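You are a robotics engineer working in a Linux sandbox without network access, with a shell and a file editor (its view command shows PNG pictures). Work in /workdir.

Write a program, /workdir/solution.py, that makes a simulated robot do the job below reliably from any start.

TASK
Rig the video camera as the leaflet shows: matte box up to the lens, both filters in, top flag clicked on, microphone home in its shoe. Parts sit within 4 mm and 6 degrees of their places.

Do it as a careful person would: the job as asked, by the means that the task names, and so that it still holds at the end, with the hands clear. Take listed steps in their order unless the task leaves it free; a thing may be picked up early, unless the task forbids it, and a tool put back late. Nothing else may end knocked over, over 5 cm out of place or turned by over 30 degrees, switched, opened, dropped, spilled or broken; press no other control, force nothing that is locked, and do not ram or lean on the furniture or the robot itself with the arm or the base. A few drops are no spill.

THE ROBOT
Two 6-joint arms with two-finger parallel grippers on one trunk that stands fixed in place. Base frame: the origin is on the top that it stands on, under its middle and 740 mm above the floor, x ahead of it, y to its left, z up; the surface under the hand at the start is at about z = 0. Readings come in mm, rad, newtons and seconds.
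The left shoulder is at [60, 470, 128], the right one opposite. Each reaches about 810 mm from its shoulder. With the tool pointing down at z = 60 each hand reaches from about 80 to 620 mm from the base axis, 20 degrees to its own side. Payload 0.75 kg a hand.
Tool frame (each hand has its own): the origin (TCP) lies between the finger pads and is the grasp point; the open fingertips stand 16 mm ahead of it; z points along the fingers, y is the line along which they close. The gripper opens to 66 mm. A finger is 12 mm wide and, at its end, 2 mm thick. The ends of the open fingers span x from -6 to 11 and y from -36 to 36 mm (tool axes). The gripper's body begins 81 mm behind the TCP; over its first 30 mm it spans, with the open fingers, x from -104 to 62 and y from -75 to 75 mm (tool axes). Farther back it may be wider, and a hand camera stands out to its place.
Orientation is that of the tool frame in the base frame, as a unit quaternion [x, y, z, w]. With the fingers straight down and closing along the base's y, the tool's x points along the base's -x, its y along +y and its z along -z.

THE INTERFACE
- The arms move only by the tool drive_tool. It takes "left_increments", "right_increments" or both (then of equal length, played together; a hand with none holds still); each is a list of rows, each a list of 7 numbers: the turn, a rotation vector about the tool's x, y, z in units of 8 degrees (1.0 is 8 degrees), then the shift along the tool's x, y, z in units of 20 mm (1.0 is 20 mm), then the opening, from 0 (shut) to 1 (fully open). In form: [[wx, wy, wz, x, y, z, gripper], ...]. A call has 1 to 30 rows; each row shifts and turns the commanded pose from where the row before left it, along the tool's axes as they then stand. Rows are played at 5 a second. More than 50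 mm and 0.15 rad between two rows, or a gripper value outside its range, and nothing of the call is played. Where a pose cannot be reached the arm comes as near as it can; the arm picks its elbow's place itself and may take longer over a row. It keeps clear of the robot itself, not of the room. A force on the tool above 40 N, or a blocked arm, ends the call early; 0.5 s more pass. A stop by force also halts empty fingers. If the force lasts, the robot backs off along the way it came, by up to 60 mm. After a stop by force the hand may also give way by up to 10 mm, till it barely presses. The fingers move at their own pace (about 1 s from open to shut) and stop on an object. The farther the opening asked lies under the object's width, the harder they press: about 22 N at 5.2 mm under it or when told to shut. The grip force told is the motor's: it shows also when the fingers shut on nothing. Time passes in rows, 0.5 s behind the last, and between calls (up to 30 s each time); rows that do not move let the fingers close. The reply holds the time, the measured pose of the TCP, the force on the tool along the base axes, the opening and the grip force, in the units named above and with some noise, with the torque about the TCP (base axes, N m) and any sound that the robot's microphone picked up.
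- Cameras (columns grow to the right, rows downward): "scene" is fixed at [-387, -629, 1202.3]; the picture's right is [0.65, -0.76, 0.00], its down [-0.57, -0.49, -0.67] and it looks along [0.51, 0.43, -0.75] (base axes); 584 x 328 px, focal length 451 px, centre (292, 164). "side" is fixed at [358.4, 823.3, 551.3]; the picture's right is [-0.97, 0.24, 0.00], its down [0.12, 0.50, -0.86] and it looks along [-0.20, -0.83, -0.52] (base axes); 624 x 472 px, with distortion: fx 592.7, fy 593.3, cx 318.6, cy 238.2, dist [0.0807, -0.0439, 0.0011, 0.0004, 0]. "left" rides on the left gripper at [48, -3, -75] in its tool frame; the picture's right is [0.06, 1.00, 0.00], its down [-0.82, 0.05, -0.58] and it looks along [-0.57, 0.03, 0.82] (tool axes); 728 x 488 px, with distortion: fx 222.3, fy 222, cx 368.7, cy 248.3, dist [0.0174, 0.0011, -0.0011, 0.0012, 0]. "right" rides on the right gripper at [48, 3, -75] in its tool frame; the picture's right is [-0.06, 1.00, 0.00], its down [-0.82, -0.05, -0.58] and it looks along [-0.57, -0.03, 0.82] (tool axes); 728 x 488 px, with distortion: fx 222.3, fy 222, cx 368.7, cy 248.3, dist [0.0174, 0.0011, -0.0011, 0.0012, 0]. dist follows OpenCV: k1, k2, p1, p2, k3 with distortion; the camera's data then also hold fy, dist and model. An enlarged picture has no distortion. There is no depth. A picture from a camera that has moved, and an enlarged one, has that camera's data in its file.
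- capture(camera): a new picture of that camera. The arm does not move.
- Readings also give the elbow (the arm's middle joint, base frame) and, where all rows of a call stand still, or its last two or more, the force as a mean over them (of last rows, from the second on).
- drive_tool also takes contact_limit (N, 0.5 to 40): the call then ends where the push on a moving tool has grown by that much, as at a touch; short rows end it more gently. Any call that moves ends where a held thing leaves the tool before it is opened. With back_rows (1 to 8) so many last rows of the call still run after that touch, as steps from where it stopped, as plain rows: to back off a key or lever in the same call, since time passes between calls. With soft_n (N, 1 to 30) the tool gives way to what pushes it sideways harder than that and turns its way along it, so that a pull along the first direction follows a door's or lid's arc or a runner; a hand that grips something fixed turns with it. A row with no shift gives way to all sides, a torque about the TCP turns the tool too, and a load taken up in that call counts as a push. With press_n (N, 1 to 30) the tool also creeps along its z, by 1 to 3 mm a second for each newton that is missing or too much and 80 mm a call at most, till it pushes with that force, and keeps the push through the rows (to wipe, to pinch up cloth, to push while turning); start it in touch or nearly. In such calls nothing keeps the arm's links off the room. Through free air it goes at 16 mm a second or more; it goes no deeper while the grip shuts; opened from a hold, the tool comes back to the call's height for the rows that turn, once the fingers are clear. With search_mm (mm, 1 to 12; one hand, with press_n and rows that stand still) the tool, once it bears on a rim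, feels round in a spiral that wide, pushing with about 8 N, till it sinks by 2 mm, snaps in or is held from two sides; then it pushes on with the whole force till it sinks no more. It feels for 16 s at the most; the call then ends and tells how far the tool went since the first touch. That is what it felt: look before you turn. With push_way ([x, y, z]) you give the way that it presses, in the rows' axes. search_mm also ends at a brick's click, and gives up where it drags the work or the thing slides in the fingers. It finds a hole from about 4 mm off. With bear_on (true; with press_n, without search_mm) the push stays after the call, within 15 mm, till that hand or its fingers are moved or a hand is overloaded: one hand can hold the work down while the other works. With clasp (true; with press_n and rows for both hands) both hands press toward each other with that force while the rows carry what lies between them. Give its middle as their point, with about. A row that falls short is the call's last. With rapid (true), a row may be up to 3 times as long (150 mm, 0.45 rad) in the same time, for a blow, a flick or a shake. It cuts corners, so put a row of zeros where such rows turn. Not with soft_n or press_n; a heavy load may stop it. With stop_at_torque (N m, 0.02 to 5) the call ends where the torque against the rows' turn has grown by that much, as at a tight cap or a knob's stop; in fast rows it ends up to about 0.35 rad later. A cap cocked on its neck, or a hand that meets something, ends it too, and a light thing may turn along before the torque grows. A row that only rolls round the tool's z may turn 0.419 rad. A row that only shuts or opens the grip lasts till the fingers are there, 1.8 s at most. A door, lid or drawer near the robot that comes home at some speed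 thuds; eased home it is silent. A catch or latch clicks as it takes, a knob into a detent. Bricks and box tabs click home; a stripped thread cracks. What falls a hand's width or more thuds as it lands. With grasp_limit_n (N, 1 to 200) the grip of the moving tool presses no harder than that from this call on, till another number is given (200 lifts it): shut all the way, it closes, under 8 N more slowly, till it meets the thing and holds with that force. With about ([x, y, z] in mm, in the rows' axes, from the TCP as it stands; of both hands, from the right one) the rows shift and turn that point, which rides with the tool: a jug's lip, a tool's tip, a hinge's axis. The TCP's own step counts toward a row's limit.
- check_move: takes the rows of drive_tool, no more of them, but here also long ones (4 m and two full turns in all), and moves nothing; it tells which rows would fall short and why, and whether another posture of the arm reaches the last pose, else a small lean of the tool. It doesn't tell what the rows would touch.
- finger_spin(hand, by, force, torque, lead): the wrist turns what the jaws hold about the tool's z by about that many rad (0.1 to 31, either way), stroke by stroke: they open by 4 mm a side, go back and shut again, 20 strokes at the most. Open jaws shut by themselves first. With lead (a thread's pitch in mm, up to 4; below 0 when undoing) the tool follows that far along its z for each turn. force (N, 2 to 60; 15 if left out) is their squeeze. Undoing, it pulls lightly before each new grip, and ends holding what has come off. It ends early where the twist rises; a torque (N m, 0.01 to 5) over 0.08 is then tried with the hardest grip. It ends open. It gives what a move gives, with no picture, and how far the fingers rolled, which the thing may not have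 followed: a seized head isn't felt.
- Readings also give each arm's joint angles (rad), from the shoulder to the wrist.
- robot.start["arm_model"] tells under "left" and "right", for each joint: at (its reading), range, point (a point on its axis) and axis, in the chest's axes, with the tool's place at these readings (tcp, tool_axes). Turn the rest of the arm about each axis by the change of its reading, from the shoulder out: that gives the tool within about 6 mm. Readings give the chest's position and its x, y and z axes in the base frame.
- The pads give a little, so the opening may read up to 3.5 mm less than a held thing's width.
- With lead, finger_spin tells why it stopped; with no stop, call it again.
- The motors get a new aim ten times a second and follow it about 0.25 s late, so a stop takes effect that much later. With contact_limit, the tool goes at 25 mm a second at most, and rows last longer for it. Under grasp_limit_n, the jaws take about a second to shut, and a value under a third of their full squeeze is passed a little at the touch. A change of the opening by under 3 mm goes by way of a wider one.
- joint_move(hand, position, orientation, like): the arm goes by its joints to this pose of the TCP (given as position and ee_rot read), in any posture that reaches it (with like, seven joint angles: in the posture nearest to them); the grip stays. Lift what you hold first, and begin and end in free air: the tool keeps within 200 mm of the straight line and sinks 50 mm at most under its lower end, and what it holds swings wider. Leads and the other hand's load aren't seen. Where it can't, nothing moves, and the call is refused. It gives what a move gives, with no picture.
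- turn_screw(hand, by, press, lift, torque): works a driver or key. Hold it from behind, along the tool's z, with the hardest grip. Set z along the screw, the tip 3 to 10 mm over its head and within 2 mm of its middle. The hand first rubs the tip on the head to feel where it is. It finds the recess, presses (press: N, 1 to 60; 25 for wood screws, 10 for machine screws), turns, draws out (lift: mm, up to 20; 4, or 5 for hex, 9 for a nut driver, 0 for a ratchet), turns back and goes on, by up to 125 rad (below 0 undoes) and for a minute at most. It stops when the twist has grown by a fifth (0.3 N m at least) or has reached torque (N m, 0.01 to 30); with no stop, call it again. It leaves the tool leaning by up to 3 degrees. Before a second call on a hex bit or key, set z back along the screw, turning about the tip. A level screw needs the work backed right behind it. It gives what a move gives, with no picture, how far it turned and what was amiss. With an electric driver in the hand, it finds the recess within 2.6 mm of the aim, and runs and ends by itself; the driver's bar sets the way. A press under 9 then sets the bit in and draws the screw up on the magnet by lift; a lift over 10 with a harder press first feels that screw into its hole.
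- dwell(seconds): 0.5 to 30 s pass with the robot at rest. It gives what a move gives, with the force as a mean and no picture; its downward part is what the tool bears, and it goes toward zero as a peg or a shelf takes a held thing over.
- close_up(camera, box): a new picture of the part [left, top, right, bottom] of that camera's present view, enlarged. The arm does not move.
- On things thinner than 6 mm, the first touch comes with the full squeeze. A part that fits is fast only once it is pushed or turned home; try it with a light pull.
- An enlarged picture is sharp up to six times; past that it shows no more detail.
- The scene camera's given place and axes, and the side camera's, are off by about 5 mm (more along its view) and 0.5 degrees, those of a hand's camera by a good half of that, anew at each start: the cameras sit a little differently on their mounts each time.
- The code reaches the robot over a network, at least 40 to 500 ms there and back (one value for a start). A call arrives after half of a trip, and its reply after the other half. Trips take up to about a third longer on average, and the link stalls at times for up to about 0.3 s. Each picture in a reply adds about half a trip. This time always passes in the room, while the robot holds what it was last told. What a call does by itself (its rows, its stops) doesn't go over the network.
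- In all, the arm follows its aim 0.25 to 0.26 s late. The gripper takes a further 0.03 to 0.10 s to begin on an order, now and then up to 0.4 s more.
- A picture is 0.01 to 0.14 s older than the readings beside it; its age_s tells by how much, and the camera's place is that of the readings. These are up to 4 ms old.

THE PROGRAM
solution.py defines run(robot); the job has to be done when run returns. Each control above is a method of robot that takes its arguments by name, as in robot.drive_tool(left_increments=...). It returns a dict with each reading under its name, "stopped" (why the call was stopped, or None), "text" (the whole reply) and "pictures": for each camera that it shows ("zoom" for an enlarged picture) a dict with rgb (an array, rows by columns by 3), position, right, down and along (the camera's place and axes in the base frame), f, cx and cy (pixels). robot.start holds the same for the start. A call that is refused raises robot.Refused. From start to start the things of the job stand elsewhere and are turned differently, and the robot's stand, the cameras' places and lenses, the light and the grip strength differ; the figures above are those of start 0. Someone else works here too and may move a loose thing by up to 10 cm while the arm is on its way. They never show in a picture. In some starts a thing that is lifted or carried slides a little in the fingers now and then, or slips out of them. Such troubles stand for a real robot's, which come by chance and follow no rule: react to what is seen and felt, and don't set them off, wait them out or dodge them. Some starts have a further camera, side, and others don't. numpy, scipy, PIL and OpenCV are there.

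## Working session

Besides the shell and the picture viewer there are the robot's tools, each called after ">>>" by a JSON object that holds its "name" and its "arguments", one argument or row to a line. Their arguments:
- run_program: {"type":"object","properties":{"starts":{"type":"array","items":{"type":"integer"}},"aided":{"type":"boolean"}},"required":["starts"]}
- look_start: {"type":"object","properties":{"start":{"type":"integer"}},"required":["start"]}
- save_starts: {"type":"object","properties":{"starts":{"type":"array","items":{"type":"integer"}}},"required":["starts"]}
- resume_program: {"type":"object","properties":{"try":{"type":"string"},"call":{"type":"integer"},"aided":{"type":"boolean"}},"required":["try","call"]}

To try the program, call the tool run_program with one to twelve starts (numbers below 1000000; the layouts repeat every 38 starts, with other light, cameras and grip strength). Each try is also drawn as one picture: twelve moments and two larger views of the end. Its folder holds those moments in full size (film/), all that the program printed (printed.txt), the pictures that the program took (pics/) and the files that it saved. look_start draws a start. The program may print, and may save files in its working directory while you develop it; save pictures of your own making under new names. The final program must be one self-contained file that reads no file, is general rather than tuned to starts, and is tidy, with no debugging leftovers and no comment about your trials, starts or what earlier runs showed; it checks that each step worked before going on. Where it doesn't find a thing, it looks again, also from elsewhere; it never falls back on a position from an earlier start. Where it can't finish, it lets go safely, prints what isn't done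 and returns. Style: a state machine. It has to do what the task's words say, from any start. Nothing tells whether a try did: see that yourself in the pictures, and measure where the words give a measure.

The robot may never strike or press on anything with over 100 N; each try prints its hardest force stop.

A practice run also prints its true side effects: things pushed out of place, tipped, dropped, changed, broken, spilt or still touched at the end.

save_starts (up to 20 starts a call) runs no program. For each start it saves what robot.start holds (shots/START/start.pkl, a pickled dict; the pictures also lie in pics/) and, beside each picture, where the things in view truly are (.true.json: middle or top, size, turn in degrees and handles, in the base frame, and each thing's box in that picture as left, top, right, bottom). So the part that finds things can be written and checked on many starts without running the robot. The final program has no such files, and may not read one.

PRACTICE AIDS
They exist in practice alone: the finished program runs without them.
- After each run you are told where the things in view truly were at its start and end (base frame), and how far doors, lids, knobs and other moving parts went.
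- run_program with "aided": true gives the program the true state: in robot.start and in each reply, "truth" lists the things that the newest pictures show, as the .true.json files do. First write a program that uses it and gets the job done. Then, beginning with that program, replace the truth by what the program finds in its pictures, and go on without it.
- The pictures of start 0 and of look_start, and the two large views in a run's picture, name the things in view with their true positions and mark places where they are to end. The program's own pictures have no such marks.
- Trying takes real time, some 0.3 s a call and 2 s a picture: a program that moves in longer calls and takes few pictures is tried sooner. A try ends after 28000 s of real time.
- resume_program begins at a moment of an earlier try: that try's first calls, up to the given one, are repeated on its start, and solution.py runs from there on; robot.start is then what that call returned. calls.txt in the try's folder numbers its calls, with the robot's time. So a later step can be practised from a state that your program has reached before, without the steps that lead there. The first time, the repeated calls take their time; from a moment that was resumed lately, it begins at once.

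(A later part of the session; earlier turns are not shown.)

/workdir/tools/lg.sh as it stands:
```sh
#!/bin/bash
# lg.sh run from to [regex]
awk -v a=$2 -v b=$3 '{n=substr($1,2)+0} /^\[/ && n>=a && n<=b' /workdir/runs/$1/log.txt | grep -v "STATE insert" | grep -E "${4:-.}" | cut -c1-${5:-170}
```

View /workdir/view/a.png

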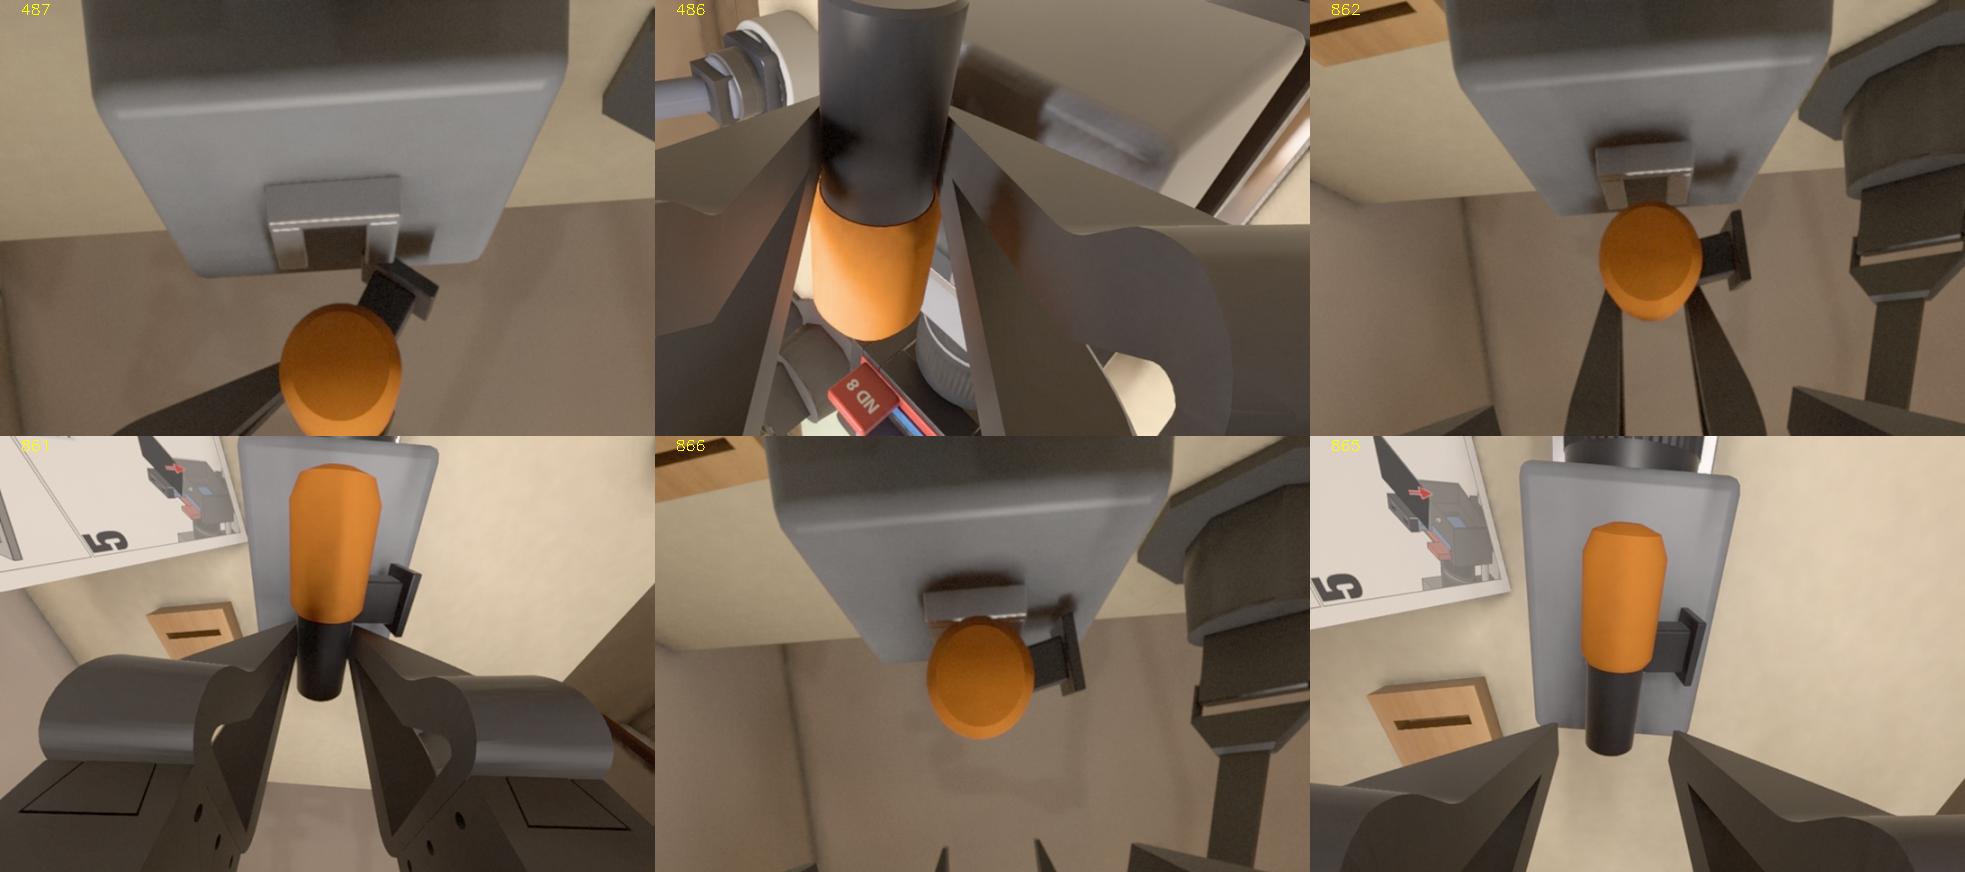

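```bash
cd /workdir; cat src/g_vision.py src/k_find.py
```

```text
# ------------------------------------------------------------------ vision

def camera_pose(data):
    u, _, v = np.linalg.svd(np.c_[data['right'], data['down'], data['along']])
    return pose(u @ v, data['position'])


def eye_of(camera):
    return camera + ' eye'


class Vision:
    """Takes pictures and feeds what they show to the estimate."""

    def __init__(self, robot, world):
        self.robot, self.world = robot, world
        self.lens, self.mount = {}, {}
        for camera, data in robot.start['pictures'].items():
            self.lens[camera] = Picture(data)
            if camera in world.arms:
                self.mount[camera] = inv(world.arms[camera].reading) @ camera_pose(data)
                world.put(eye_of(camera), self.mount[camera], spread6((1.6, 1.6, 2.9), 0.3), camera)
                self.match(self.lens[camera], camera, camera)
            else:
                world.put(eye_of(camera), camera_pose(data), spread6((4, 4, 8), 0.45))
        self.fixed = [camera for camera in self.lens if camera not in self.mount]

    def shoot(self, camera, points=None):
        """A new picture, enlarged to the given points of the base frame; None if they are out of view."""
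        lens = self.lens[camera]
        if points is None:
            data = self.robot.capture(camera=camera)['pictures'][camera]
        else:
            C = apply(inv(self.world.where(eye_of(camera))), points)
            full = np.array([lens.width, lens.height])
            uv = np.clip(lens.project(C[C[:, 2] > 10]), 0, full)
            if not len(uv) or np.ptp(uv, axis=0).min() < 3:
                return None
            size = full * np.clip((np.ptp(uv, axis=0) + 14) / full, 1 / 6, 0.99).max()
            low = np.clip((uv.min(0) + uv.max(0) - size) / 2, 0.5, full - size - 0.5)
            data = self.robot.close_up(camera=camera, box=np.r_[low, low + size].round(1).tolist())['pictures']['zoom']
        if camera in self.mount:
            self.world.arms[camera].note(camera_pose(data) @ inv(self.mount[camera]))
        self.world.follow_arms()
        return Picture(data)

    def match(self, picture, camera, name):
        """Corrects a thing's pose by the picture, if it shows the thing about where it should be."""
        world, eye = self.world, eye_of(camera)
        fit = world.fit(picture, eye, name)
        if fit.count > 80 and (fit.quality < 0.65 or fit.surprise > 20) and name in SHAPES:
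            wider = world.fit(picture, eye, name, extra=spread6(5, 5))
            telling = wider.share > 0.3 and wider.count > max(80, 0.7 * fit.count)
            if telling and wider.quality > max(0.62, fit.quality + 0.08 * (fit.surprise < 20) - 0.01):
                world.unsettle(name)
                fit = wider
        if fit.fair():
            world.absorb(fit, eye, name)
        return fit.fair()

    def decide(self, name, parent, poses, spread, about, pictures):
        """Puts a thing at that one of several rough poses on `parent` which the pictures bear out best, if any.

        The poses are uncertain by `spread` in the frame `about`, which is given in the parent's.
        """
        world, best = self.world, (-np.inf, None)
        for T in poses:
            before, fits = world.state(), []
            world.put(name, T, np.zeros(6), parent)
            world.loosen(name, spread, inv(T) @ about)
            for camera in filter(pictures.get, pictures):
                fits.append(world.fit(pictures[camera], eye_of(camera), name))
                if fits[-1].fair():
                    world.absorb(fits[-1], eye_of(camera), name)
            score = sum(fit.evidence() for fit in fits)
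            if score > best[0] and any(fit.quality > 0.66 and fit.count > 50 and fit.surprise < 15 for fit in fits):
                best = score, world.state()
            world.restore(before)
        if best[1]:
            world.restore(best[1])
        return bool(best[1])

    def look(self, camera, names, points=None):
        """Looks at the things, or at these points of them; tells which were seen."""
        if points is None:
            points = np.vstack([apply(self.world.where(name), SHAPES[name].points) for name in names])
        picture = self.shoot(camera, points)
        return [name for name in names if picture and self.match(picture, camera, name)]


# ----------------------------------------------------------------- finding

class Finder:
    """Finds things whose places are not known."""

    LOOKOUTS = ((20, 200), (65, 200), (-20, 200), (45, 360), (0, 340), (80, 320))

    def __init__(self, hands):
        self.hands, self.world, self.vision = hands, hands.world, hands.vision
        self.fallen, self.traced = {}, []

    def lose(self, name):
        """The thing, with all that it stands in or bears, is elsewhere on the table."""
        self.world.lost.add(self.world.root(name))

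    def drop(self, name, last):
        """The part has come loose at that pose, and may lie any way up."""
        self.world.put(name, last, spread6(80, 20))
        self.fallen[name] = last
        self.lose(name)

    def rests(self, name):
        """The likely ways for a thing to lie, and at what heights."""
        if name not in self.fallen:
            return [self.world.where(name, self.world.root(name))]
        levels = (0, 160) if self.fallen[name][2, 3] > 120 else (0,)
        return [shift(z=level) @ SHAPES[name].resting(up) for up in (Z, X, -X, Y, -Y, -Z) for level in levels]

    def lodgings(self, name):
        """The poses that a part can have in its opening, and in the stand."""
        part = PARTS[name]
        poses = [self.hands.home(name, out) for out in np.arange(0, part.slide - part.bite, 12)]
        if name in IN_STAND and 'stand' in self.world.things():
            poses += [self.world.where('stand') @ place for place in IN_STAND.values()]
        return poses

    def suppose(self, name, T):
        """Puts a thing, with all that it stands in or bears, at T, and leaves open what the table does not fix."""
        world, root = self.world, self.world.root(name)
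        B = T @ world.where(root, name)
        world.put(root, B, np.zeros(6))
        spread = spread6((80, 80, 40), 20) if root in self.fallen else spread6((80, 80, 0.4), (0.05, 0.05, 20))
        world.loosen(root, spread, pose(B[:3, :3].T, SHAPES[root].middle))
        world.lost.discard(root)

    def trials(self, search, poses, mm, degrees):
        """Fits of the thing, one near each of the poses."""
        fits = []
        for T in poses:
            self.suppose(search.name, T)
            ray = apply(inv(T), search.camera[:3, 3]) - search.shape.middle
            within = np.c_[np.diag(spread6(mm, degrees)), np.r_[0.01 * mm * ray, 0, 0, 0]]
            fits.append(self.world.fit(search.picture, search.eye, search.name, within=within))
            self.lose(search.name)
        return fits

    def explore(self, search, poses, most):
        """Fits near the first few of the poses that differ, and of the best of these turned back to front."""
        mm = 3 + 0.05 * search.shape.reach
        fits = sorted(self.trials(search, search.varied(poses, most), mm, 6), key=Fit.evidence)
        return fits + self.trials(search, [search.camera @ fit.T @ turn(np.pi * Z) for fit in fits[-1:]], mm, 6)

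    def accept(self, search, fit):
        self.suppose(search.name, search.camera @ fit.guess)
        self.world.absorb(fit, search.eye, search.name)

    def examine(self, camera, name, middle, table):
        """Enlarges a place and takes the thing to stand there if it clearly fits, and so does what goes with it."""
        world = self.world
        picture = self.vision.shoot(camera, middle + (SHAPES[name].reach + 35) * directions(30))
        if picture is None:
            return False
        search = Search(world, picture, eye_of(camera), name, table)
        company = [other for other in SHAPES if other != name and world.root(other) == world.root(name)]
        fits = self.explore(search, search.sweep(search.in_line(self.rests(name), middle)), 5)
        for fit in sorted(fits, key=Fit.evidence, reverse=True):
            if fit.quality > (0.62 if name in ('rig', 'box') else 0.7) and search.stain(fit.T, unseen=0.6)[0] > 0.5:
                before = world.state()
                self.accept(search, fit)
                others = [world.fit(picture, search.eye, other) for other in company]
                if fit.share + sum(other.share * np.clip(7 * (other.quality - 0.58), -1, 1) for other in others) > 0.5:
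                    return True
                world.restore(before)
                self.lose(name)
        return False

    def borne(self, name, T):
        """Whether a part at T would touch something, and go through nothing."""
        shape = SHAPES[name]
        gaps = [separation(shape, T, other, B, 20) for other, B, _ in self.world.blockers(name, None)]
        return -10 < min(apply(T, shape.points)[:, 2].min(), *gaps) < 9

    def hunches(self, search, point, earlier):
        """Fits of a fallen part near a place, the best first: by a search, and from poses that it is likely to have."""
        name, shape = search.name, search.shape
        nearer = point + 0.6 * shape.reach * unit(search.camera[:3, 3] - point)
        found = []
        for middle, level in ((point, search.in_line(self.rests(name), point)), (nearer, [])):
            tilted = [search.centred(upright(up), middle) for up in directions(90)]
            found += self.explore(search, search.sweep(level + tilted, 0.4), 8)
        lodgings = [T for T in self.lodgings(name) if norm(apply(T, shape.middle) - point) < 100]
        lodged, recalled = (self.trials(search, poses, 2.5, 2) for poses in (lodgings, earlier))
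        fits = lodged + recalled + [fit for fit in found if self.borne(name, search.camera @ fit.T)]
        say('HUNCH', search.eye, name, point.round(), *['%.2f,%.2f,%.2f,n%d%s:%s' % (f.quality, search.tint(f.T), f.share, f.count, '' if f in fits else '!', judge(name, search.camera @ f.T)) for f in sorted(set(fits + found), key=Fit.evidence, reverse=True)[:5]])  # DEV
        fits = [fit for fit in fits if fit.quality > 0.58 and fit.count > 50 and search.tint(fit.T) > 0.55]
        return sorted(fits, key=lambda fit: fit.evidence() + 0.15 * (fit in lodged), reverse=True)

    def trace(self, name, point):
        """Looks for a fallen part at a place, from close by and from one side after another, till two views agree."""
        world, shape, eyes, earlier = self.world, SHAPES[name], [], []
        if any(norm(point - other) < 50 for other in self.traced):
            return False
        self.traced.append(point)
        for _ in range(4):
            hand = self.hands.overlook(point, shape.reach, eyes)
            if hand is None:
                break
            table = Search(world, self.vision.shoot(hand), eye_of(hand), name).table
            picture = self.vision.shoot(hand, point + (shape.reach + 45) * directions(30))
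            for other in world.things():
                world.unsettle(world.root(other), 0.7, 0.4)
                self.vision.match(picture, hand, other)
            search = Search(world, picture, eye_of(hand), name, table)
            fits = self.hunches(search, point, earlier)
            if not fits:
                break
            best = search.camera @ fits[0].T
            if fits[0].quality > 0.66 and any(norm(apply(T - best, shape.points)).max() < 9 for T in earlier):
                self.accept(search, fits[0])
                world.ground(name)
                return True
            earlier += search.varied([search.camera @ fit.T for fit in fits], 3)
            eyes.append(search.camera[:3, 3])
            point = apply(best, shape.middle)
        return False

    def spot(self, camera, names):
        """Looks for those of the things that are lost, beginning with one camera as it stands."""
        for name in names:
            if name in self.world.things():
                continue
            search = Search(self.world, self.vision.shoot(camera), eye_of(camera), name)
            poses = search.sweep(search.all_over(self.rests(name), self.world.bench))
            middles = np.array([apply(T, search.shape.middle) for T in poses])
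            for point in middles[distinct(middles, 70, 2)]:
                if self.trace(name, point) if name in self.fallen else self.examine(camera, name, point, search.table):
                    break

    def orient(self, hand):
        """Has a hand's camera see the rig plainly, which tells how far that arm's readings are off; tells if it did."""
        world, eye = self.world, eye_of(hand)
        spot = apply(world.where('rig'), SHAPES['rig'].middle)
        ahead, aside, _ = spot - world.arms[hand].shoulder
        for radius in (200, 330, 260):
            lookout = self.hands.lookout(hand, np.arctan2(abs(aside), ahead) / DEG, radius)
            if self.hands.visit(Room(world, hand), [lookout]):
                fit = world.fit(self.vision.shoot(hand, spot + 200 * directions(30)), eye, 'rig')
                if fit.fair() and fit.share > 0.4:
                    world.absorb(fit, eye, 'rig')
                    return True
                world.doubt(hand)
        return False

    def confirm(self, name):
        """Has a hand's camera bear out a flat thing from before it, since its few edges also fit in wrong places."""
        world, shape, eyes = self.world, SHAPES[name], []
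        while self.find([name]) and len(eyes) < 5:
            spot, *edge_on = apply(world.where(name), shape.middle + [(0, 0, 0), (400, 0, 100), (-400, 0, 100)])
            hand = self.hands.overlook(spot, 200, eyes + edge_on)
            if hand is None:
                return
            world.unsettle(name, 4, 1)
            fit = world.fit(self.vision.shoot(hand, spot + shape.reach * directions(30)), eye_of(hand), name)
            if fit.quality > 0.77 and fit.share > 0.5 and fit.surprise < 20:
                world.absorb(fit, eye_of(hand), name)
                return
            eyes.append(world.where(eye_of(hand))[:3, 3])
            self.lose(name)
            self.spot(hand, [name])

    def landing(self, name):
        """Where a part would be if it had fallen straight down."""
        last = apply(self.fallen[name], SHAPES[name].middle)
        path = np.linspace(last, last * [1, 1, 0], 30)
        solid = np.any([SHAPES[other].depth(apply(inv(self.world.where(other)), path)) > -10
                        for other in self.world.things()], 0) | (path[:, 2] < 25)
        return path[solid.argmax()]

    def find(self, names, hands=tuple(OTHER)):
        """Looks for lost things where they fell, with the fixed cameras, then with these hands from place to place."""
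        self.traced = []
        for name in set(names) & set(self.fallen) - set(self.world.things()):
            if not self.trace(name, self.landing(name)):
                for hand in hands:
                    self.spot(hand, [name])
                self.hands.park(*hands)
        for camera in self.vision.fixed:
            self.spot(camera, names)
        for lookout, hand in itertools.product(self.LOOKOUTS, hands):
            if set(names) <= set(self.world.things()):
                break
            if self.hands.visit(Room(self.world, hand), [self.hands.lookout(hand, *lookout)]):
                self.spot(hand, names)
        return set(names) <= set(self.world.things())
```

```bash
cd /workdir; tools/lg.sh 050_start221 337 414 "" 200 | head -90; sed -n 120,293p src/f_world.py
```

```text
[337 630s] PLAN [337] +Z0(242,383,22) ? l23 lean0 >fit
[337 630s] STATE approach mic
[340 636s]   fit left mic q0.91 n164 s3 (-0.2 2.1 0.2 | 0.3 -0.3 0.4) 
[342 640s]   fit left mic q0.92 n157 s1 (-0.0 0.8 -0.1 | 0.1 -0.2 0.2) 
[344 645s]   fit left mic q0.94 n137 s0 (-0.2 0.3 -0.2 | 0.0 0.2 -0.0) 
[345 648s]  trim (-1.4 -2.7 -0.5 | 0.2 -0.1 -0.0) 1 (0.2 0.7 1.0 | -0.3 0.0 0.0)
[345 648s] STATE grasp mic
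[347 649s]   fit left mic q0.89 n111 s1 (1.8 -0.7 -0.3 | 0.3 0.0 0.2) 
[347 649s] STATE lift mic left gap 21.40 (-2.1 -0.4 0.8 | -0.6 -0.0 0.3)
[348 655s] SETBACK the microphone is no longer in the hand
[348 655s] STATE recover mic left gap 18.00 (-2.1 -0.4 0.8 | -0.6 -0.0 0.3)
[354 666s]   fit left rig q0.98 n21 s0 (0.3 -0.0 0.4 | 0.0 -0.0 -0.1) 
[354 666s] HUNCH left eye mic [241. 384.  23.] 0.95,0.73,1.00,n168:? 0.46,0.16,1.00,n197!:? 0.38,0.56,1.00,n118:? 0.37,0.54,1.00,n124:? 0.37,0.50,1.00,n185!:?
[358 685s] HUNCH left eye mic [256. 444.  24.] 0.90,0.73,1.00,n145:? 0.90,0.73,1.00,n144:? 0.90,0.73,1.00,n142:? 0.90,0.73,1.00,n142:? 0.71,0.79,1.00,n205:?
[363 704s] HUNCH left eye mic [248. 446.  23.] 0.83,0.73,1.00,n181:? 0.82,0.73,1.00,n183:? 0.82,0.73,1.00,n182:? 0.82,0.73,1.00,n177:? 0.82,0.73,1.00,n178:?
[363 704s] STATE survey mic
[368 724s]   fit left rig q0.75 n600 s0 (-1.5 -0.8 -0.3 | -0.0 0.1 0.1) 
[373 732s]   fit right rig q0.71 n446 s1 (-1.5 2.1 1.6 | 0.2 -0.0 0.0) 
[376 736s]   fit left rig q0.31 n15 s19 (-2.8 12.5 0.2 | 1.2 0.3 0.3) 
[376 736s]   fit left stand q0.98 n207 s2 (-0.3 -2.6 -0.4 | 0.2 -0.1 0.5) 
[376 736s]   fit left mic q0.89 n78 s2 (-1.8 1.5 -3.4 | 8.2 0.2 -0.3) 
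[377 736s]   fit right rig q0.92 n47 s1 (1.2 0.3 -1.3 | -0.0 -0.1 -0.4) 
[377 736s] STATE choose mic
[377 736s] STATE plan mic
[384 740s] PLAN [384] +Z47(255,444,24) ? l23 lean37 >fit
[384 740s] STATE approach mic
[387 748s]   fit left mic q0.66 n288 s2 (-0.3 -2.4 1.6 | -8.0 0.5 -0.1) 
[389 753s]   fit left mic q0.74 n279 s1 (-0.4 -0.9 0.8 | -0.3 0.3 -0.0) 
[391 757s]   fit left mic q0.80 n260 s4 (-0.2 -0.6 0.5 | -2.3 0.1 0.0) 
[393 761s]  trim (-0.5 -1.7 -0.4 | -1.4 0.2 0.0) 2 (-0.1 0.3 0.2 | -0.7 -0.4 0.0)
[393 761s] STATE grasp mic
[395 763s]   fit left mic q0.85 n178 s0 (-0.2 0.5 -1.3 | 1.0 0.2 0.5) 
[395 763s] STATE lift mic left gap 21.40 (-0.6 -0.7 -0.5 | -0.8 -0.2 0.6)
[397 768s]   fit left mic q0.89 n176 s0 (0.1 0.0 -0.1 | 0.9 -0.0 0.0) 
[397 768s] STATE carry mic left gap 21.40 (-0.5 -0.7 -0.6 | -0.8 -0.2 0.6)
[398 768s]   fit right rig q0.89 n60 s3 (0.0 -1.8 -0.5 | -0.5 -0.1 0.6) 
[401 776s]   fit left mic q0.81 n174 s1 (0.0 0.7 0.1 | 5.6 -0.1 0.1) 
[402 776s]   fit left mic q0.75 n141 s1 (0.6 -0.2 -0.2 | 0.8 -0.1 0.1) 
[402 776s]   fit left rig q0.84 n304 s1 (0.4 -0.7 0.5 | -0.4 -0.1 -0.3) 
[405 780s]   fit left mic q0.87 n176 s1 (-0.3 0.8 0.2 | 5.1 0.1 -0.3) 
[406 780s]   fit left mic q0.83 n136 s1 (0.2 0.2 -0.1 | 2.1 -0.1 0.1) 
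[406 780s]   fit left rig q0.86 n217 s0 (-0.2 -0.1 0.4 | -0.0 0.1 -0.1) 
[406 780s] STATE observe mic left gap 21.40 (-0.5 1.0 -0.7 | 10.6 -0.2 -0.7)
[409 789s]   fit left mic q0.83 n134 s0 (0.2 -0.1 -0.0 | 0.2 -0.0 -0.0) 
[409 789s]   fit left rig q0.85 n222 s0 (-0.2 -0.0 0.1 | -0.0 0.1 -0.1) 
[410 789s]   fit right rig q0.85 n276 s2 (0.7 -2.2 0.1 | -0.1 -0.3 0.3) 
[410 789s]   fit right mic q0.59 n174 s2 (-0.0 0.5 0.3 | 1.1 0.0 -0.1) 
[410 789s]   fit right mic q0.60 n174 s1 (0.2 -0.5 0.3 | -6.0 0.1 -0.0) WIDE
[410 789s]  err d-13.4 (-43.4 0.8 18.6 | 8.0 -0.7 -0.7) grip (-0.4 1.2 -0.6 | 11.7 -0.2 -0.8) b0 lag0.0
[412 795s]   fit left mic q0.84 n131 s0 (-0.0 -0.1 0.0 | -0.2 -0.0 -0.0) 
[412 795s]   fit left rig q0.90 n111 s1 (-0.3 -0.5 0.4 | -0.4 -0.0 -0.1) 
[413 795s]   fit right rig q0.83 n273 s0 (0.0 -0.4 0.1 | 0.0 -0.1 0.0) 
[413 795s]   fit right mic q0.57 n167 s10 (-1.9 0.2 0.3 | 0.2 1.0 -0.1) 
[413 795s]   fit right mic q0.61 n170 s0 (-1.4 0.0 0.7 | 0.7 1.8 0.3) WIDE
[413 795s]  err d-3.6 (-33.6 -1.4 5.7 | 0.1 -0.1 -0.3) grip (-0.6 1.2 -0.4 | 11.7 -0.5 -0.8) b0 lag0.0
            self.slot[name] = len(self.P) + np.arange(len(spread))
            self.P = np.pad(self.P, (0, len(spread)))
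        k = self.slot[name]
        self.P[k, :] = self.P[:, k] = 0
        self.P[k, k] = np.square(spread)
        self.value[name], self.parent[name] = value if name in self.arms else nudge(offset(value)), parent

    def doubt(self, hand):
        """Forgets how far an arm's readings are off."""
        self.put(hand, np.zeros(18), np.r_[self.OFFSET, self.PLAY, self.SAG, self.FOOTING])

    def state(self):
        return {name: value.copy() for name, value in self.value.items()}, dict(self.parent), self.P.copy()

    def restore(self, state):
        self.value, self.parent, self.P = state

    @contextlib.contextmanager
    def supposing(self, name, T):
        """Has a thing stand at that pose for a while."""
        before = self.state()
        self.put(name, T, np.zeros(6))
        yield
        self.restore(before)

    def loosen(self, name, spread, about=np.eye(4)):
        """Allows that a thing has moved by so much in the frame `about`, which is given in its own."""
        root = adjoint(about) * spread
        self.P[np.ix_(self.slot[name], self.slot[name])] += root @ root.T

    def unsettle(self, name, mm=5.0, degrees=5.0):
        """Allows that a thing has shifted where it is, and what it stands on has shifted on the table."""
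        root = self.root(name)
        if root in SHAPES:
            level = pose(self.value[root][:3, :3].T, SHAPES[root].middle)
            self.loosen(root, spread6((mm, mm, 0), (0, 0, degrees)), level)
        if root != name:
            self.loosen(name, spread6(mm, degrees), shift(*SHAPES[name].middle))

    def attach(self, name, parent):
        """From now on the thing rides with that hand or thing, or with the table (None)."""
        T, G = self.relation(name, parent)
        F = np.eye(len(self.P))
        F[self.slot[name]] = G
        self.P = F @ self.P @ F.T
        self.value[name], self.parent[name] = nudge(offset(T)), parent

    def things(self):
        """The things whose places are known."""
        return [name for name in SHAPES if self.root(name) not in self.lost]

    def root(self, name):
        return self.root(self.parent[name]) if self.parent[name] else name

    def follow_arms(self):
        """The play in the joints changes as they move."""
        for hand, arm in self.arms.items():
            keep = np.exp(-0.02 - abs(arm.q - self.posture[hand]).max() / 0.25)
            self.posture[hand] = arm.q
            k = self.slot[hand][6:12]
            self.value[hand][6:12] *= keep
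            self.P[k, :] *= keep
            self.P[:, k] *= keep
            self.P[k, k] += (1 - keep ** 2) * self.PLAY ** 2

    @staticmethod
    def joint_errors(q):
        """How the true joint angles differ from those read, per unit of each error term."""
        upper, fore, tool = np.sin([q[1] + 0.2, q[1] + q[2], q[1] + q[2] + q[4] * np.cos(q[3])])
        sag = np.zeros((6, 3))
        sag[[1, 2, 4], [0, 1, 2]] = 0.7 * upper + 0.5 * fore + 0.1 * tool - 0.6, fore + 0.2 * tool - 0.9, tool
        return np.c_[np.eye(6), np.eye(6), sag, np.zeros((6, 3))]

    def hand_frames(self, hand, q):
        T, axes, points = self.arms[hand].frames(q + self.joint_errors(q) @ self.value[hand])
        footing = self.value[hand][15:]
        return shift(*footing) @ T, axes, points + footing

    def joints_for(self, hand, T):
        """The joint readings at which the hand truly has the pose T."""
        q = self.arms[hand].inverse(shift(*-self.value[hand][15:]) @ T)
        return q - self.joint_errors(q - self.value[hand][:6]) @ self.value[hand]

    def locate(self, name):
        """A frame's pose, and how it moves, in its own axes, with the filter's state."""
        if name is None:
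            return np.eye(4), np.zeros((6, len(self.P)))
        if name in self.arms:
            q = self.arms[name].q
            T, axes, points = self.hand_frames(name, q)
            own = np.r_[np.cross(points, axes).T, axes.T] @ self.joint_errors(q)
            own[:3, 15:] = np.eye(3)
            J = np.zeros((6, len(self.P)))
            J[:, self.slot[name]] = adjoint(inv(T)) @ own
            return T, J
        T, J = self.locate(self.parent[name])
        J = adjoint(inv(self.value[name])) @ J
        J[:, self.slot[name]] += np.eye(6)
        return T @ self.value[name], J

    def relation(self, name, frame):
        (A, JA), (B, JB) = self.locate(name), self.locate(frame)
        T = inv(B) @ A
        return T, JA - adjoint(inv(T)) @ JB

    def where(self, name, frame=None):
        return self.relation(name, frame)[0]

    def covariance(self, name, frame):
        G = self.relation(name, frame)[1]
        return G @ self.P @ G.T + np.diag(spread6(0.01, 0.005) ** 2)

    def correct(self, name, frame, T, information):
        """Takes in that the thing has the pose T in the frame, with the given information matrix."""
        moved = np.zeros(len(self.P))
        for _ in range(3):
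            now, G = self.relation(name, frame)
            gain = self.P @ G.T @ information @ np.linalg.inv(np.eye(6) + G @ self.P @ G.T @ information)
            step = gain @ (offset(inv(now) @ T) + G @ moved) - moved
            moved += step
            for key, value in self.value.items():
                d = step[self.slot[key]]
                self.value[key] = value + d if key in self.arms else value @ nudge(d)
        self.P = self.P - gain @ G @ self.P
        self.P = (self.P + self.P.T) / 2

    def ground(self, name):
        """Takes in that a thing whose lowest point is near the table lies on it."""
        T, points = self.where(name), SHAPES[name].points
        lowest = points[apply(T, points)[:, 2].argmin()]
        height, rise = apply(T, lowest)[2], np.r_[T[2, :3], np.cross(lowest, T[2, :3])]
        if height < 5:
            self.correct(name, None, shift(z=-height) @ T, np.outer(rise, rise))

    def limbs(self, hand, q):
        shoulder, elbow, wrist = self.hand_frames(hand, q)[2][1:4]
        found = [(PEDESTAL, shift(*shoulder))]
        for a, b in ((shoulder, elbow), (elbow, wrist)):
            u, v = spokes(unit(b - a), 4)[:2]
            found.append((LIMB, pose(np.c_[u, v, unit(b - a)], a)))
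        return found

    def shape(self, name):
        return hand_shape(round(self.arms[name].gap)) if name in self.arms else SHAPES[name]

    def blockers(self, name, camera, absent=None):
        """All that may stand between a camera and a thing: shapes, poses and margins."""
        found = [(TRUNK, np.eye(4), 6.0)]
        for hand in sorted(set(self.arms) - {absent}):
            found += [(shape, T, 6.0) for shape, T in self.limbs(hand, self.arms[hand].q)]
            if hand != name:
                found.append((self.shape(hand), self.where(hand), 0.7 if camera == hand else 2.0))
        return found + [(SHAPES[other], self.where(other), 0.0 if other in ('stand', 'box') else 0.3)
                        for other in self.things() if other != name]

    def fit(self, picture, eye, name, extra=0.0, within=1e3 * np.eye(6)):
        """Fits a thing as far from its estimate as the doubt and `extra` allow, but not much beyond `within`."""
        shape = self.shape(name)
        slack, bound = (adjoint(shift(*shape.middle)) @ root for root in (np.diag(spread6(0.5, 0.4) + extra), within))
        covariance = 2 * self.covariance(name, eye) + slack @ slack.T
        covariance = np.linalg.inv(np.linalg.inv(covariance) + np.linalg.inv(bound @ bound.T))
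        blockers = seen_from(self.where(eye), self.blockers(name, self.parent[eye]))
        return Fit(picture, shape, self.where(name, eye), covariance, blockers)

    def absorb(self, fit, eye, name):
        """Takes a fit in, less the pull of its guess, and with no more trust than the models deserve."""
        H = fit.information + 1e-4 * fit.stiffness
        gone = offset(inv(fit.guess) @ fit.T)
        T = fit.T @ nudge(np.linalg.solve(H + 0.3 * fit.stiffness, fit.stiffness @ gone))
        middle = fit.shape.middle
        root = np.c_[adjoint(shift(*middle)) * spread6(0.08, 0.05), np.r_[0.003 * (inv(T)[:3, 3] - middle), 0, 0, 0]]
        self.correct(name, eye, T, np.linalg.inv(np.linalg.inv(H) + root @ root.T))
```

```bash
cd /workdir; python3 tools/ov.py 050_start221 3 0.8 354r 358r 363r 387 391 395 ; sed -n 1,112p src/f_world.py; tools/lg.sh 050_start221 769 800 "" 170 | head -40
```

```text
# ---------------------------------------------------------------- estimate

class Fit:
    """The pose T of a shape in a camera's frame that best matches a picture's edges, near a guess."""

    def __init__(self, picture, shape, guess, covariance, blockers):
        self.picture, self.shape, self.guess, self.blockers = picture, shape, guess, blockers
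        self.stiffness = np.linalg.inv(covariance)
        self.T, self.information, self.merit = guess, np.zeros((6, 6)), -np.inf
        self.quality = self.count = self.share = self.surprise = 0
        for start in self.candidates(guess, np.linalg.cholesky(covariance)):
            self.refine(start)

    def fair(self):
        """Whether enough edges agree; the farther from the guess, the more it takes."""
        return self.quality > 0.55 and self.count > 24 + 3 * min(self.surprise, 20)

    def evidence(self):
        """A score for comparing fits that show different amounts of a shape."""
        return (self.quality - 0.4) * self.count ** 0.3

    def miscoloured(self, sight):
        """Whether a red shape lies on something blue, or a blue one on something red."""
        u, v = np.rint(np.r_[sight.uv + 2 * sight.normal, sight.uv - 2 * sight.normal]).astype(int).T
        r, g, b = self.picture.rgb[v, u].T
        redness = np.mean(r > 2 * g + 5) - np.mean(b > 1.3 * r + 5)
        return {'red': redness < -0.2, 'blue': redness > 0.2}.get(self.shape.paints[0], False)

    def candidates(self, T, root):
        """A few rough poses, from a random search that narrows step by step."""
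        sight = Sight(self.picture, self.shape, T, self.blockers, most=220)
        self.count = len(sight)
        if len(sight) < 12:
            return []
        random = np.random.default_rng(0)
        flow = sight.flow @ root
        power, modes = np.linalg.eigh(np.einsum('nik,nil->kl', flow, flow) / len(sight))
        pixels = np.sqrt(np.maximum(power, 1e-9))
        flow = np.float32(flow @ modes).reshape(-1, 6).T
        z = random.normal(size=(3000 if pixels[-1] > 8 else 600, 6)) * np.where(pixels > 0.7, 1.3, 0.5)
        z[0] = 0
        wide = pixels[-1] > 20
        for slack in [s for s in (16, 8, 4, 2) if s <= max(2, pixels[-1]) and not (wide and s == 2)]:
            for _ in range(3):
                uv = sight.uv + (z @ flow).reshape(len(z), -1, 2)
                score = self.picture.closeness(uv, sight.normal, slack) @ sight.weight / sight.weight.sum()
                z = z[np.argsort(0.003 * (z * z).sum(1) - score)]
                leaders = z[distinct(z[:300] * pixels, 0.8 * slack, 14)]
                jitter = random.normal(size=(36 * len(leaders), 6)) * np.minimum(0.6, 0.5 * slack / pixels)
                z = np.vstack([leaders, np.repeat(leaders, 36, 0) + jitter])
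        poses = [T @ nudge(root @ modes @ leader) for leader in leaders[distinct(leaders * pixels, 3, 3)]]
        if wide:
            narrow = root @ modes * np.minimum(0.8, 7 / pixels)
            return [closer for rough in poses[:2] for closer in self.candidates(rough, narrow)[:2]]
        return poses

    def refine(self, T):
        """Draws a rough pose onto the nearest edges, and keeps it if it is the best so far."""
        for width in (3.0, 1.8, 1.2):
            sight = Sight(self.picture, self.shape, T, self.blockers)
            if len(sight) < 12:
                return
            where, clear = self.picture.crossings(sight.uv, sight.normal, int(2 * width) + 3)
            n, J = np.arange(len(sight)), sight.across
            gone, step, blur = offset(inv(self.guess) @ T), np.zeros(6), np.hypot(width, sight.blur)
            for _ in range(4):
                agree = clear * np.exp(-0.5 * ((where - (J @ step)[:, None]) / blur[:, None]) ** 2)
                pick = agree.argmax(1)
                weight = agree[n, pick] * sight.precision
                information = J.T @ (J * weight[:, None])
                pull = J.T @ (weight * where[n, pick]) - self.stiffness @ gone
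                step = np.linalg.solve(information + self.stiffness, pull)
            T = T @ nudge(step)
        quality = agree[n, pick] @ sight.weight / sight.weight.sum()
        surprise = (gone + step) @ self.stiffness @ (gone + step)
        merit = quality - 0.002 * surprise - 2 / len(sight)
        if merit > self.merit and not self.miscoloured(sight):
            self.T, self.information, self.merit = T, information, merit
            self.quality, self.count, self.share, self.surprise = quality, len(sight), sight.share, surprise


def distinct(points, apart, most):
    """The numbers of the first points that each lie that far from all earlier chosen ones."""
    chosen, free = [], np.ones(len(points), bool)
    while free.any() and len(chosen) < most:
        chosen.append(free.argmax())
        free &= norm(points - points[chosen[-1]]) > apart
    return chosen


def seen_from(C, blockers):
    """The blockers in the frame of a camera."""
    back = inv(C)
    return [(shape, back @ T, grow) for shape, T, grow in blockers]


class World:
    """One Kalman filter over the poses of things and cameras and the errors of the arms' readings."""

    OFFSET = np.array([1.2, 0.8, 1.0, 4.0, 2.0, 2.0]) * DEG
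    PLAY = np.array([0.06, 0.06, 0.08, 0.25, 0.15, 0.25]) * DEG
    SAG = np.array([0.4, 0.5, 0.4]) * DEG
    FOOTING = np.array([3.0, 3.0, 1.5])

    def __init__(self, arms):
        self.arms = arms
        self.value, self.slot, self.parent, self.P = {}, {}, {}, np.zeros((0, 0))
        self.posture = {hand: arm.q for hand, arm in arms.items()}
        for hand in arms:
            self.doubt(hand)
        for name in SHAPES:
            self.put(name, IN_STAND.get(name, np.eye(4)), spread6((0.7, 0.7, 0.3), (0.2, 1.5, 0.7)),
[769 1551s]   fit left mic q0.79 n189 s3 (0.4 0.3 -0.6 | 0.0 -0.5 0.2) 
[769 1551s]   fit left rig q0.92 n186 s4 (-0.3 -1.0 0.9 | -0.2 0.1 0.0) 
[769 1551s]  err d1.5 (-28.5 -1.1 3.2 | -0.5 -1.3 0.3) grip (0.8 0.5 -1.8 | 5.2 -12.7 -1.0) b15 lag3.0
[769 1551s] SETBACK the microphone does not go in
[769 1551s] STATE recover mic left gap 21.40 (0.8 0.5 -1.8 | 5.2 -12.7 -1.0)
[770 1551s]   fit left mic q0.81 n188 s1 (0.1 -0.7 -0.1 | -5.1 -0.1 0.2) 
[772 1560s] STATE lift mic left gap 21.40 (0.9 -0.4 -2.0 | 0.3 -12.5 0.1)
[774 1565s]   fit left mic q0.75 n188 s0 (0.1 -0.0 -0.1 | 0.2 -0.1 0.0) 
[774 1565s] STATE set_down mic left gap 21.40 (0.9 -0.4 -2.1 | 0.4 -12.4 0.0)
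[777 1572s]   fit left mic q0.83 n188 s0 (-0.0 -0.2 -0.0 | -1.7 0.0 0.1) 
[780 1585s] STATE choose mic
[780 1585s] STATE plan mic
[784 1592s] PLAN [784] +Z0(322,279,21) ? l23 lean0 >fit
[784 1592s] STATE approach mic
[787 1598s]   fit left mic q0.88 n167 s107 (0.1 -2.5 -15.5 | -0.2 0.1 18.2) 
[787 1598s]   fit left mic q0.89 n168 s16 (0.1 -2.4 -15.7 | 0.2 0.2 18.2) WIDE
[789 1603s]   fit left mic q0.88 n163 s5 (-1.5 -0.6 -2.6 | -0.1 0.5 0.5) 
[791 1607s]   fit left mic q0.88 n143 s3 (-1.2 -1.1 -0.9 | -0.0 0.2 0.0) 
[793 1611s]  trim (-2.5 -1.6 -0.8 | 0.0 -0.1 -0.3) 2 (-0.6 0.1 0.4 | -0.2 0.1 -0.3)
[793 1611s] STATE grasp mic
[795 1613s]   fit left mic q0.89 n126 s1 (2.3 -0.8 -0.3 | 0.2 -0.5 -1.6) 
[795 1613s] STATE lift mic left gap 21.80 (-2.8 -0.5 -0.1 | -0.2 -0.3 -1.7)
[797 1619s]   fit left mic q0.82 n145 s0 (0.1 0.2 0.0 | -0.1 -0.2 -0.3) 
[797 1619s] STATE carry mic left gap 21.80 (-2.8 -0.2 -0.2 | -0.1 -0.6 -2.0)
[798 1619s]   fit right rig q0.90 n53 s1 (0.6 -1.4 -1.3 | -0.1 0.1 -0.2) 
```

View /workdir/view/a.png

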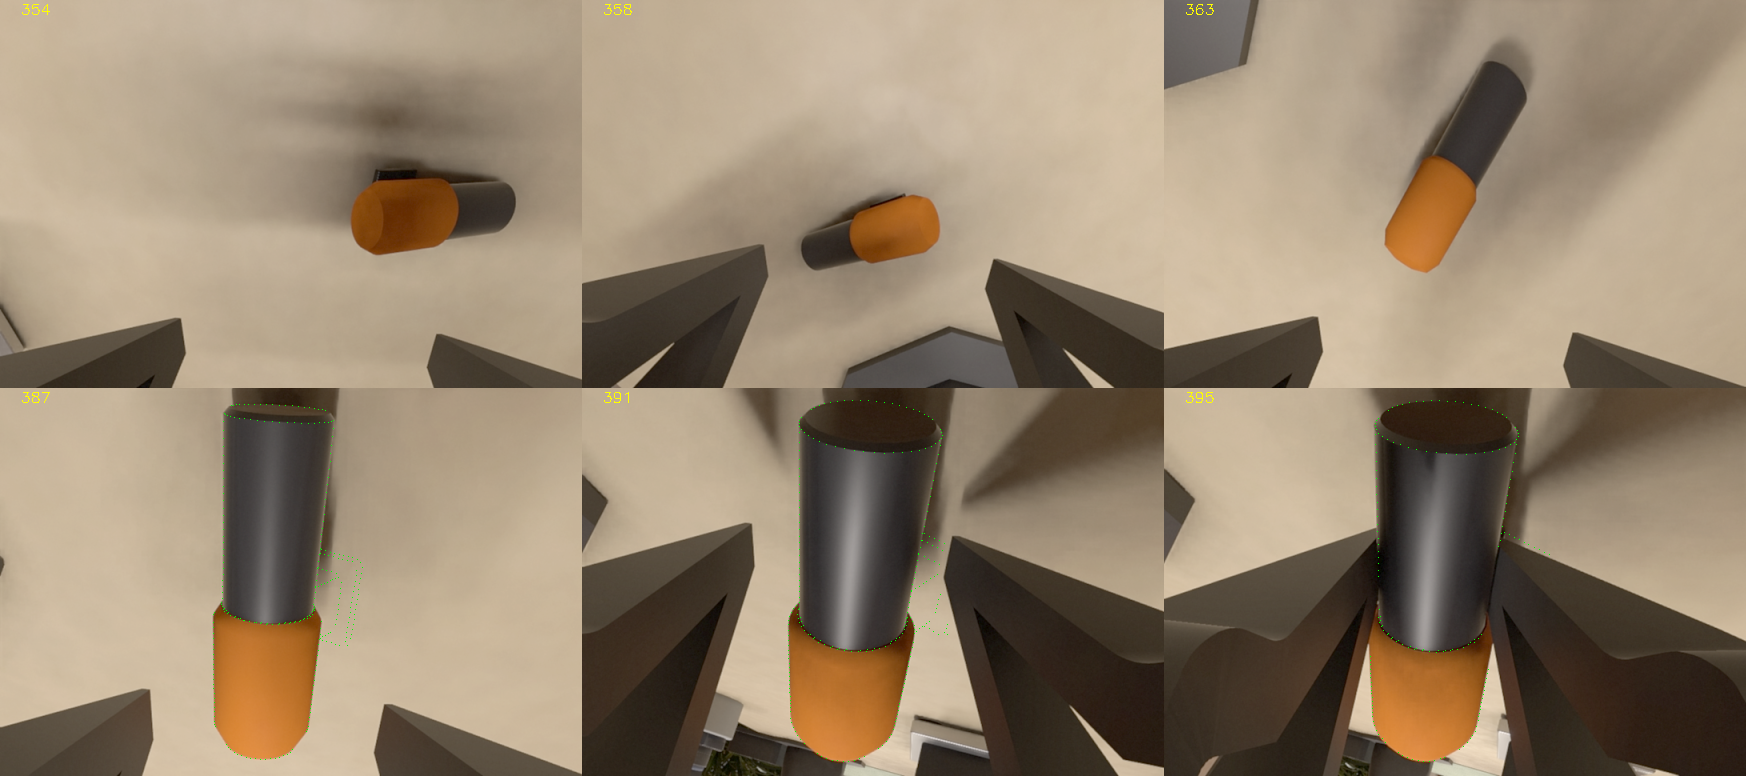

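```bash
cd /workdir; tools/lg.sh 050_start223 0 2000 "SETBACK|PLAN|STATE (reloc|drag|grasp|set_d)" 150 | tail -62; tools/lg.sh 050_start223 450 466 "" 170
```

```text
[34 38s] PLAN [34] +Z0(142,-165,75) ? r56 lean0 >fit
[41 61s] STATE grasp box
[48 73s] SETBACK the right arm was stopped on its way (stopped in row 10 (right hand): the held thing left the tool; the commanded pose is now the mea
[78 159s] PLAN [78] +Z0(189,-166,75) ? r56 lean0 >fit
[86 177s] STATE grasp box
[145 290s] PLAN [145] +Z0(498,293,61) ? l26 lean36 >fit
[155 310s] STATE grasp red
[237 454s] PLAN [237] +Z0(312,-21,97) ? r56 lean0 >fit
[244 469s] STATE grasp box
[273 527s] PLAN [273] +Z0(509,341,61) ? l26 lean48 >fit
[281 543s] STATE grasp blue
[344 658s] PLAN [344] +Z0(131,-327,8) ? r18 lean6 >set_down+Z0(220,-180,8)
[351 670s] STATE grasp flag
[355 678s] STATE set_down flag right gap 16.80 (-0.5 -0.0 -0.5 | 0.2 -0.5 0.3)
[365 706s] PLAN [365] +Z0(221,-182,8) ? r42 lean16 >fit
[373 722s] STATE grasp flag
[380 734s] SETBACK the right arm was stopped on its way (stopped in row 9 (right hand): the held thing left the tool; the commanded pose is now the me
[406 826s] PLAN [406] -Z15(238,-72,2) ? r0 lean15 >drag-Z15(175,-135,2)
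[413 840s] STATE drag flag
[428 926s] PLAN [428] -Z15(177,-133,2) ? r0 lean0 >drag-Z15(114,-197,2)
[435 939s] STATE drag flag
[450 1024s] PLAN [450] -Z15(117,-194,2) ? r42 lean39 >set_down+X0(220,-180,49)
[457 1038s] STATE relocate flag
[464 1050s] PLAN [464] -Z15(116,-195,3) ? r42 lean39 >set_down+X0(220,-180,49)
[471 1094s] STATE relocate flag
[479 1112s] PLAN [479] -Z15(116,-195,3) ? r0 lean0 >drag-Z15(151,-278,3)
[487 1127s] STATE drag flag
[502 1211s] PLAN [502] -Z15(151,-271,3) ? r42 lean39 >set_down+X0(220,-180,49)
[509 1224s] STATE relocate flag
[516 1235s] PLAN [516] -Z15(150,-272,3) ? r42 lean39 >set_down+X0(220,-180,49)
[528 1288s] STATE grasp flag
[532 1296s] STATE set_down flag right gap 41.40 (3.3 -0.1 -5.2 | 0.0 1.0 -0.6)
[534 1302s] SETBACK the right arm was stopped on its way (stopped in row 12 (right hand): the held thing left the tool; the commanded pose is now the 
[560 1391s] PLAN [560] -Z15(56,-283,3) ? r42 lean39 >set_down+X0(280,-220,49)
[567 1404s] STATE relocate flag
[574 1416s] PLAN [574] -Z15(56,-283,3) ? r42 lean39 >set_down+X0(280,-220,49)
[581 1460s] STATE relocate flag
[589 1477s] PLAN [589] -Z15(56,-284,3) ? r0 lean0 >drag-Z15(139,-249,3)
[597 1494s] STATE drag flag
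[613 1580s] PLAN [613] -Z15(135,-245,3) ? r42 lean39 >set_down+X0(280,-220,49)
[620 1593s] STATE relocate flag
[627 1605s] PLAN [627] -Z15(135,-245,3) ? r42 lean39 >set_down+X0(280,-220,49)
[634 1648s] STATE relocate flag
[450 1024s] PLAN [450] -Z15(117,-194,2) ? r42 lean39 >set_down+X0(220,-180,49)
[450 1024s] STATE approach flag
[453 1030s]   fit right flag q0.86 n240 s1 (-1.4 0.2 -0.2 | 0.0 -0.8 -0.2) 
[455 1034s]   fit right flag q0.90 n183 s2 (-0.4 0.2 0.1 | -0.4 -0.5 0.2) 
[457 1038s]   fit right flag q0.88 n171 s1 (-0.4 -0.2 0.3 | -0.4 0.1 0.1) 
[457 1038s] STATE relocate flag
[461 1045s]   fit right flag q0.88 n326 s1 (0.4 0.5 0.3 | 0.1 0.3 -0.1) 
[461 1045s] STATE choose flag
[461 1045s] STATE plan flag
[464 1050s] PLAN [464] -Z15(116,-195,3) ? r42 lean39 >set_down+X0(220,-180,49)
[464 1050s] STATE approach flag
```

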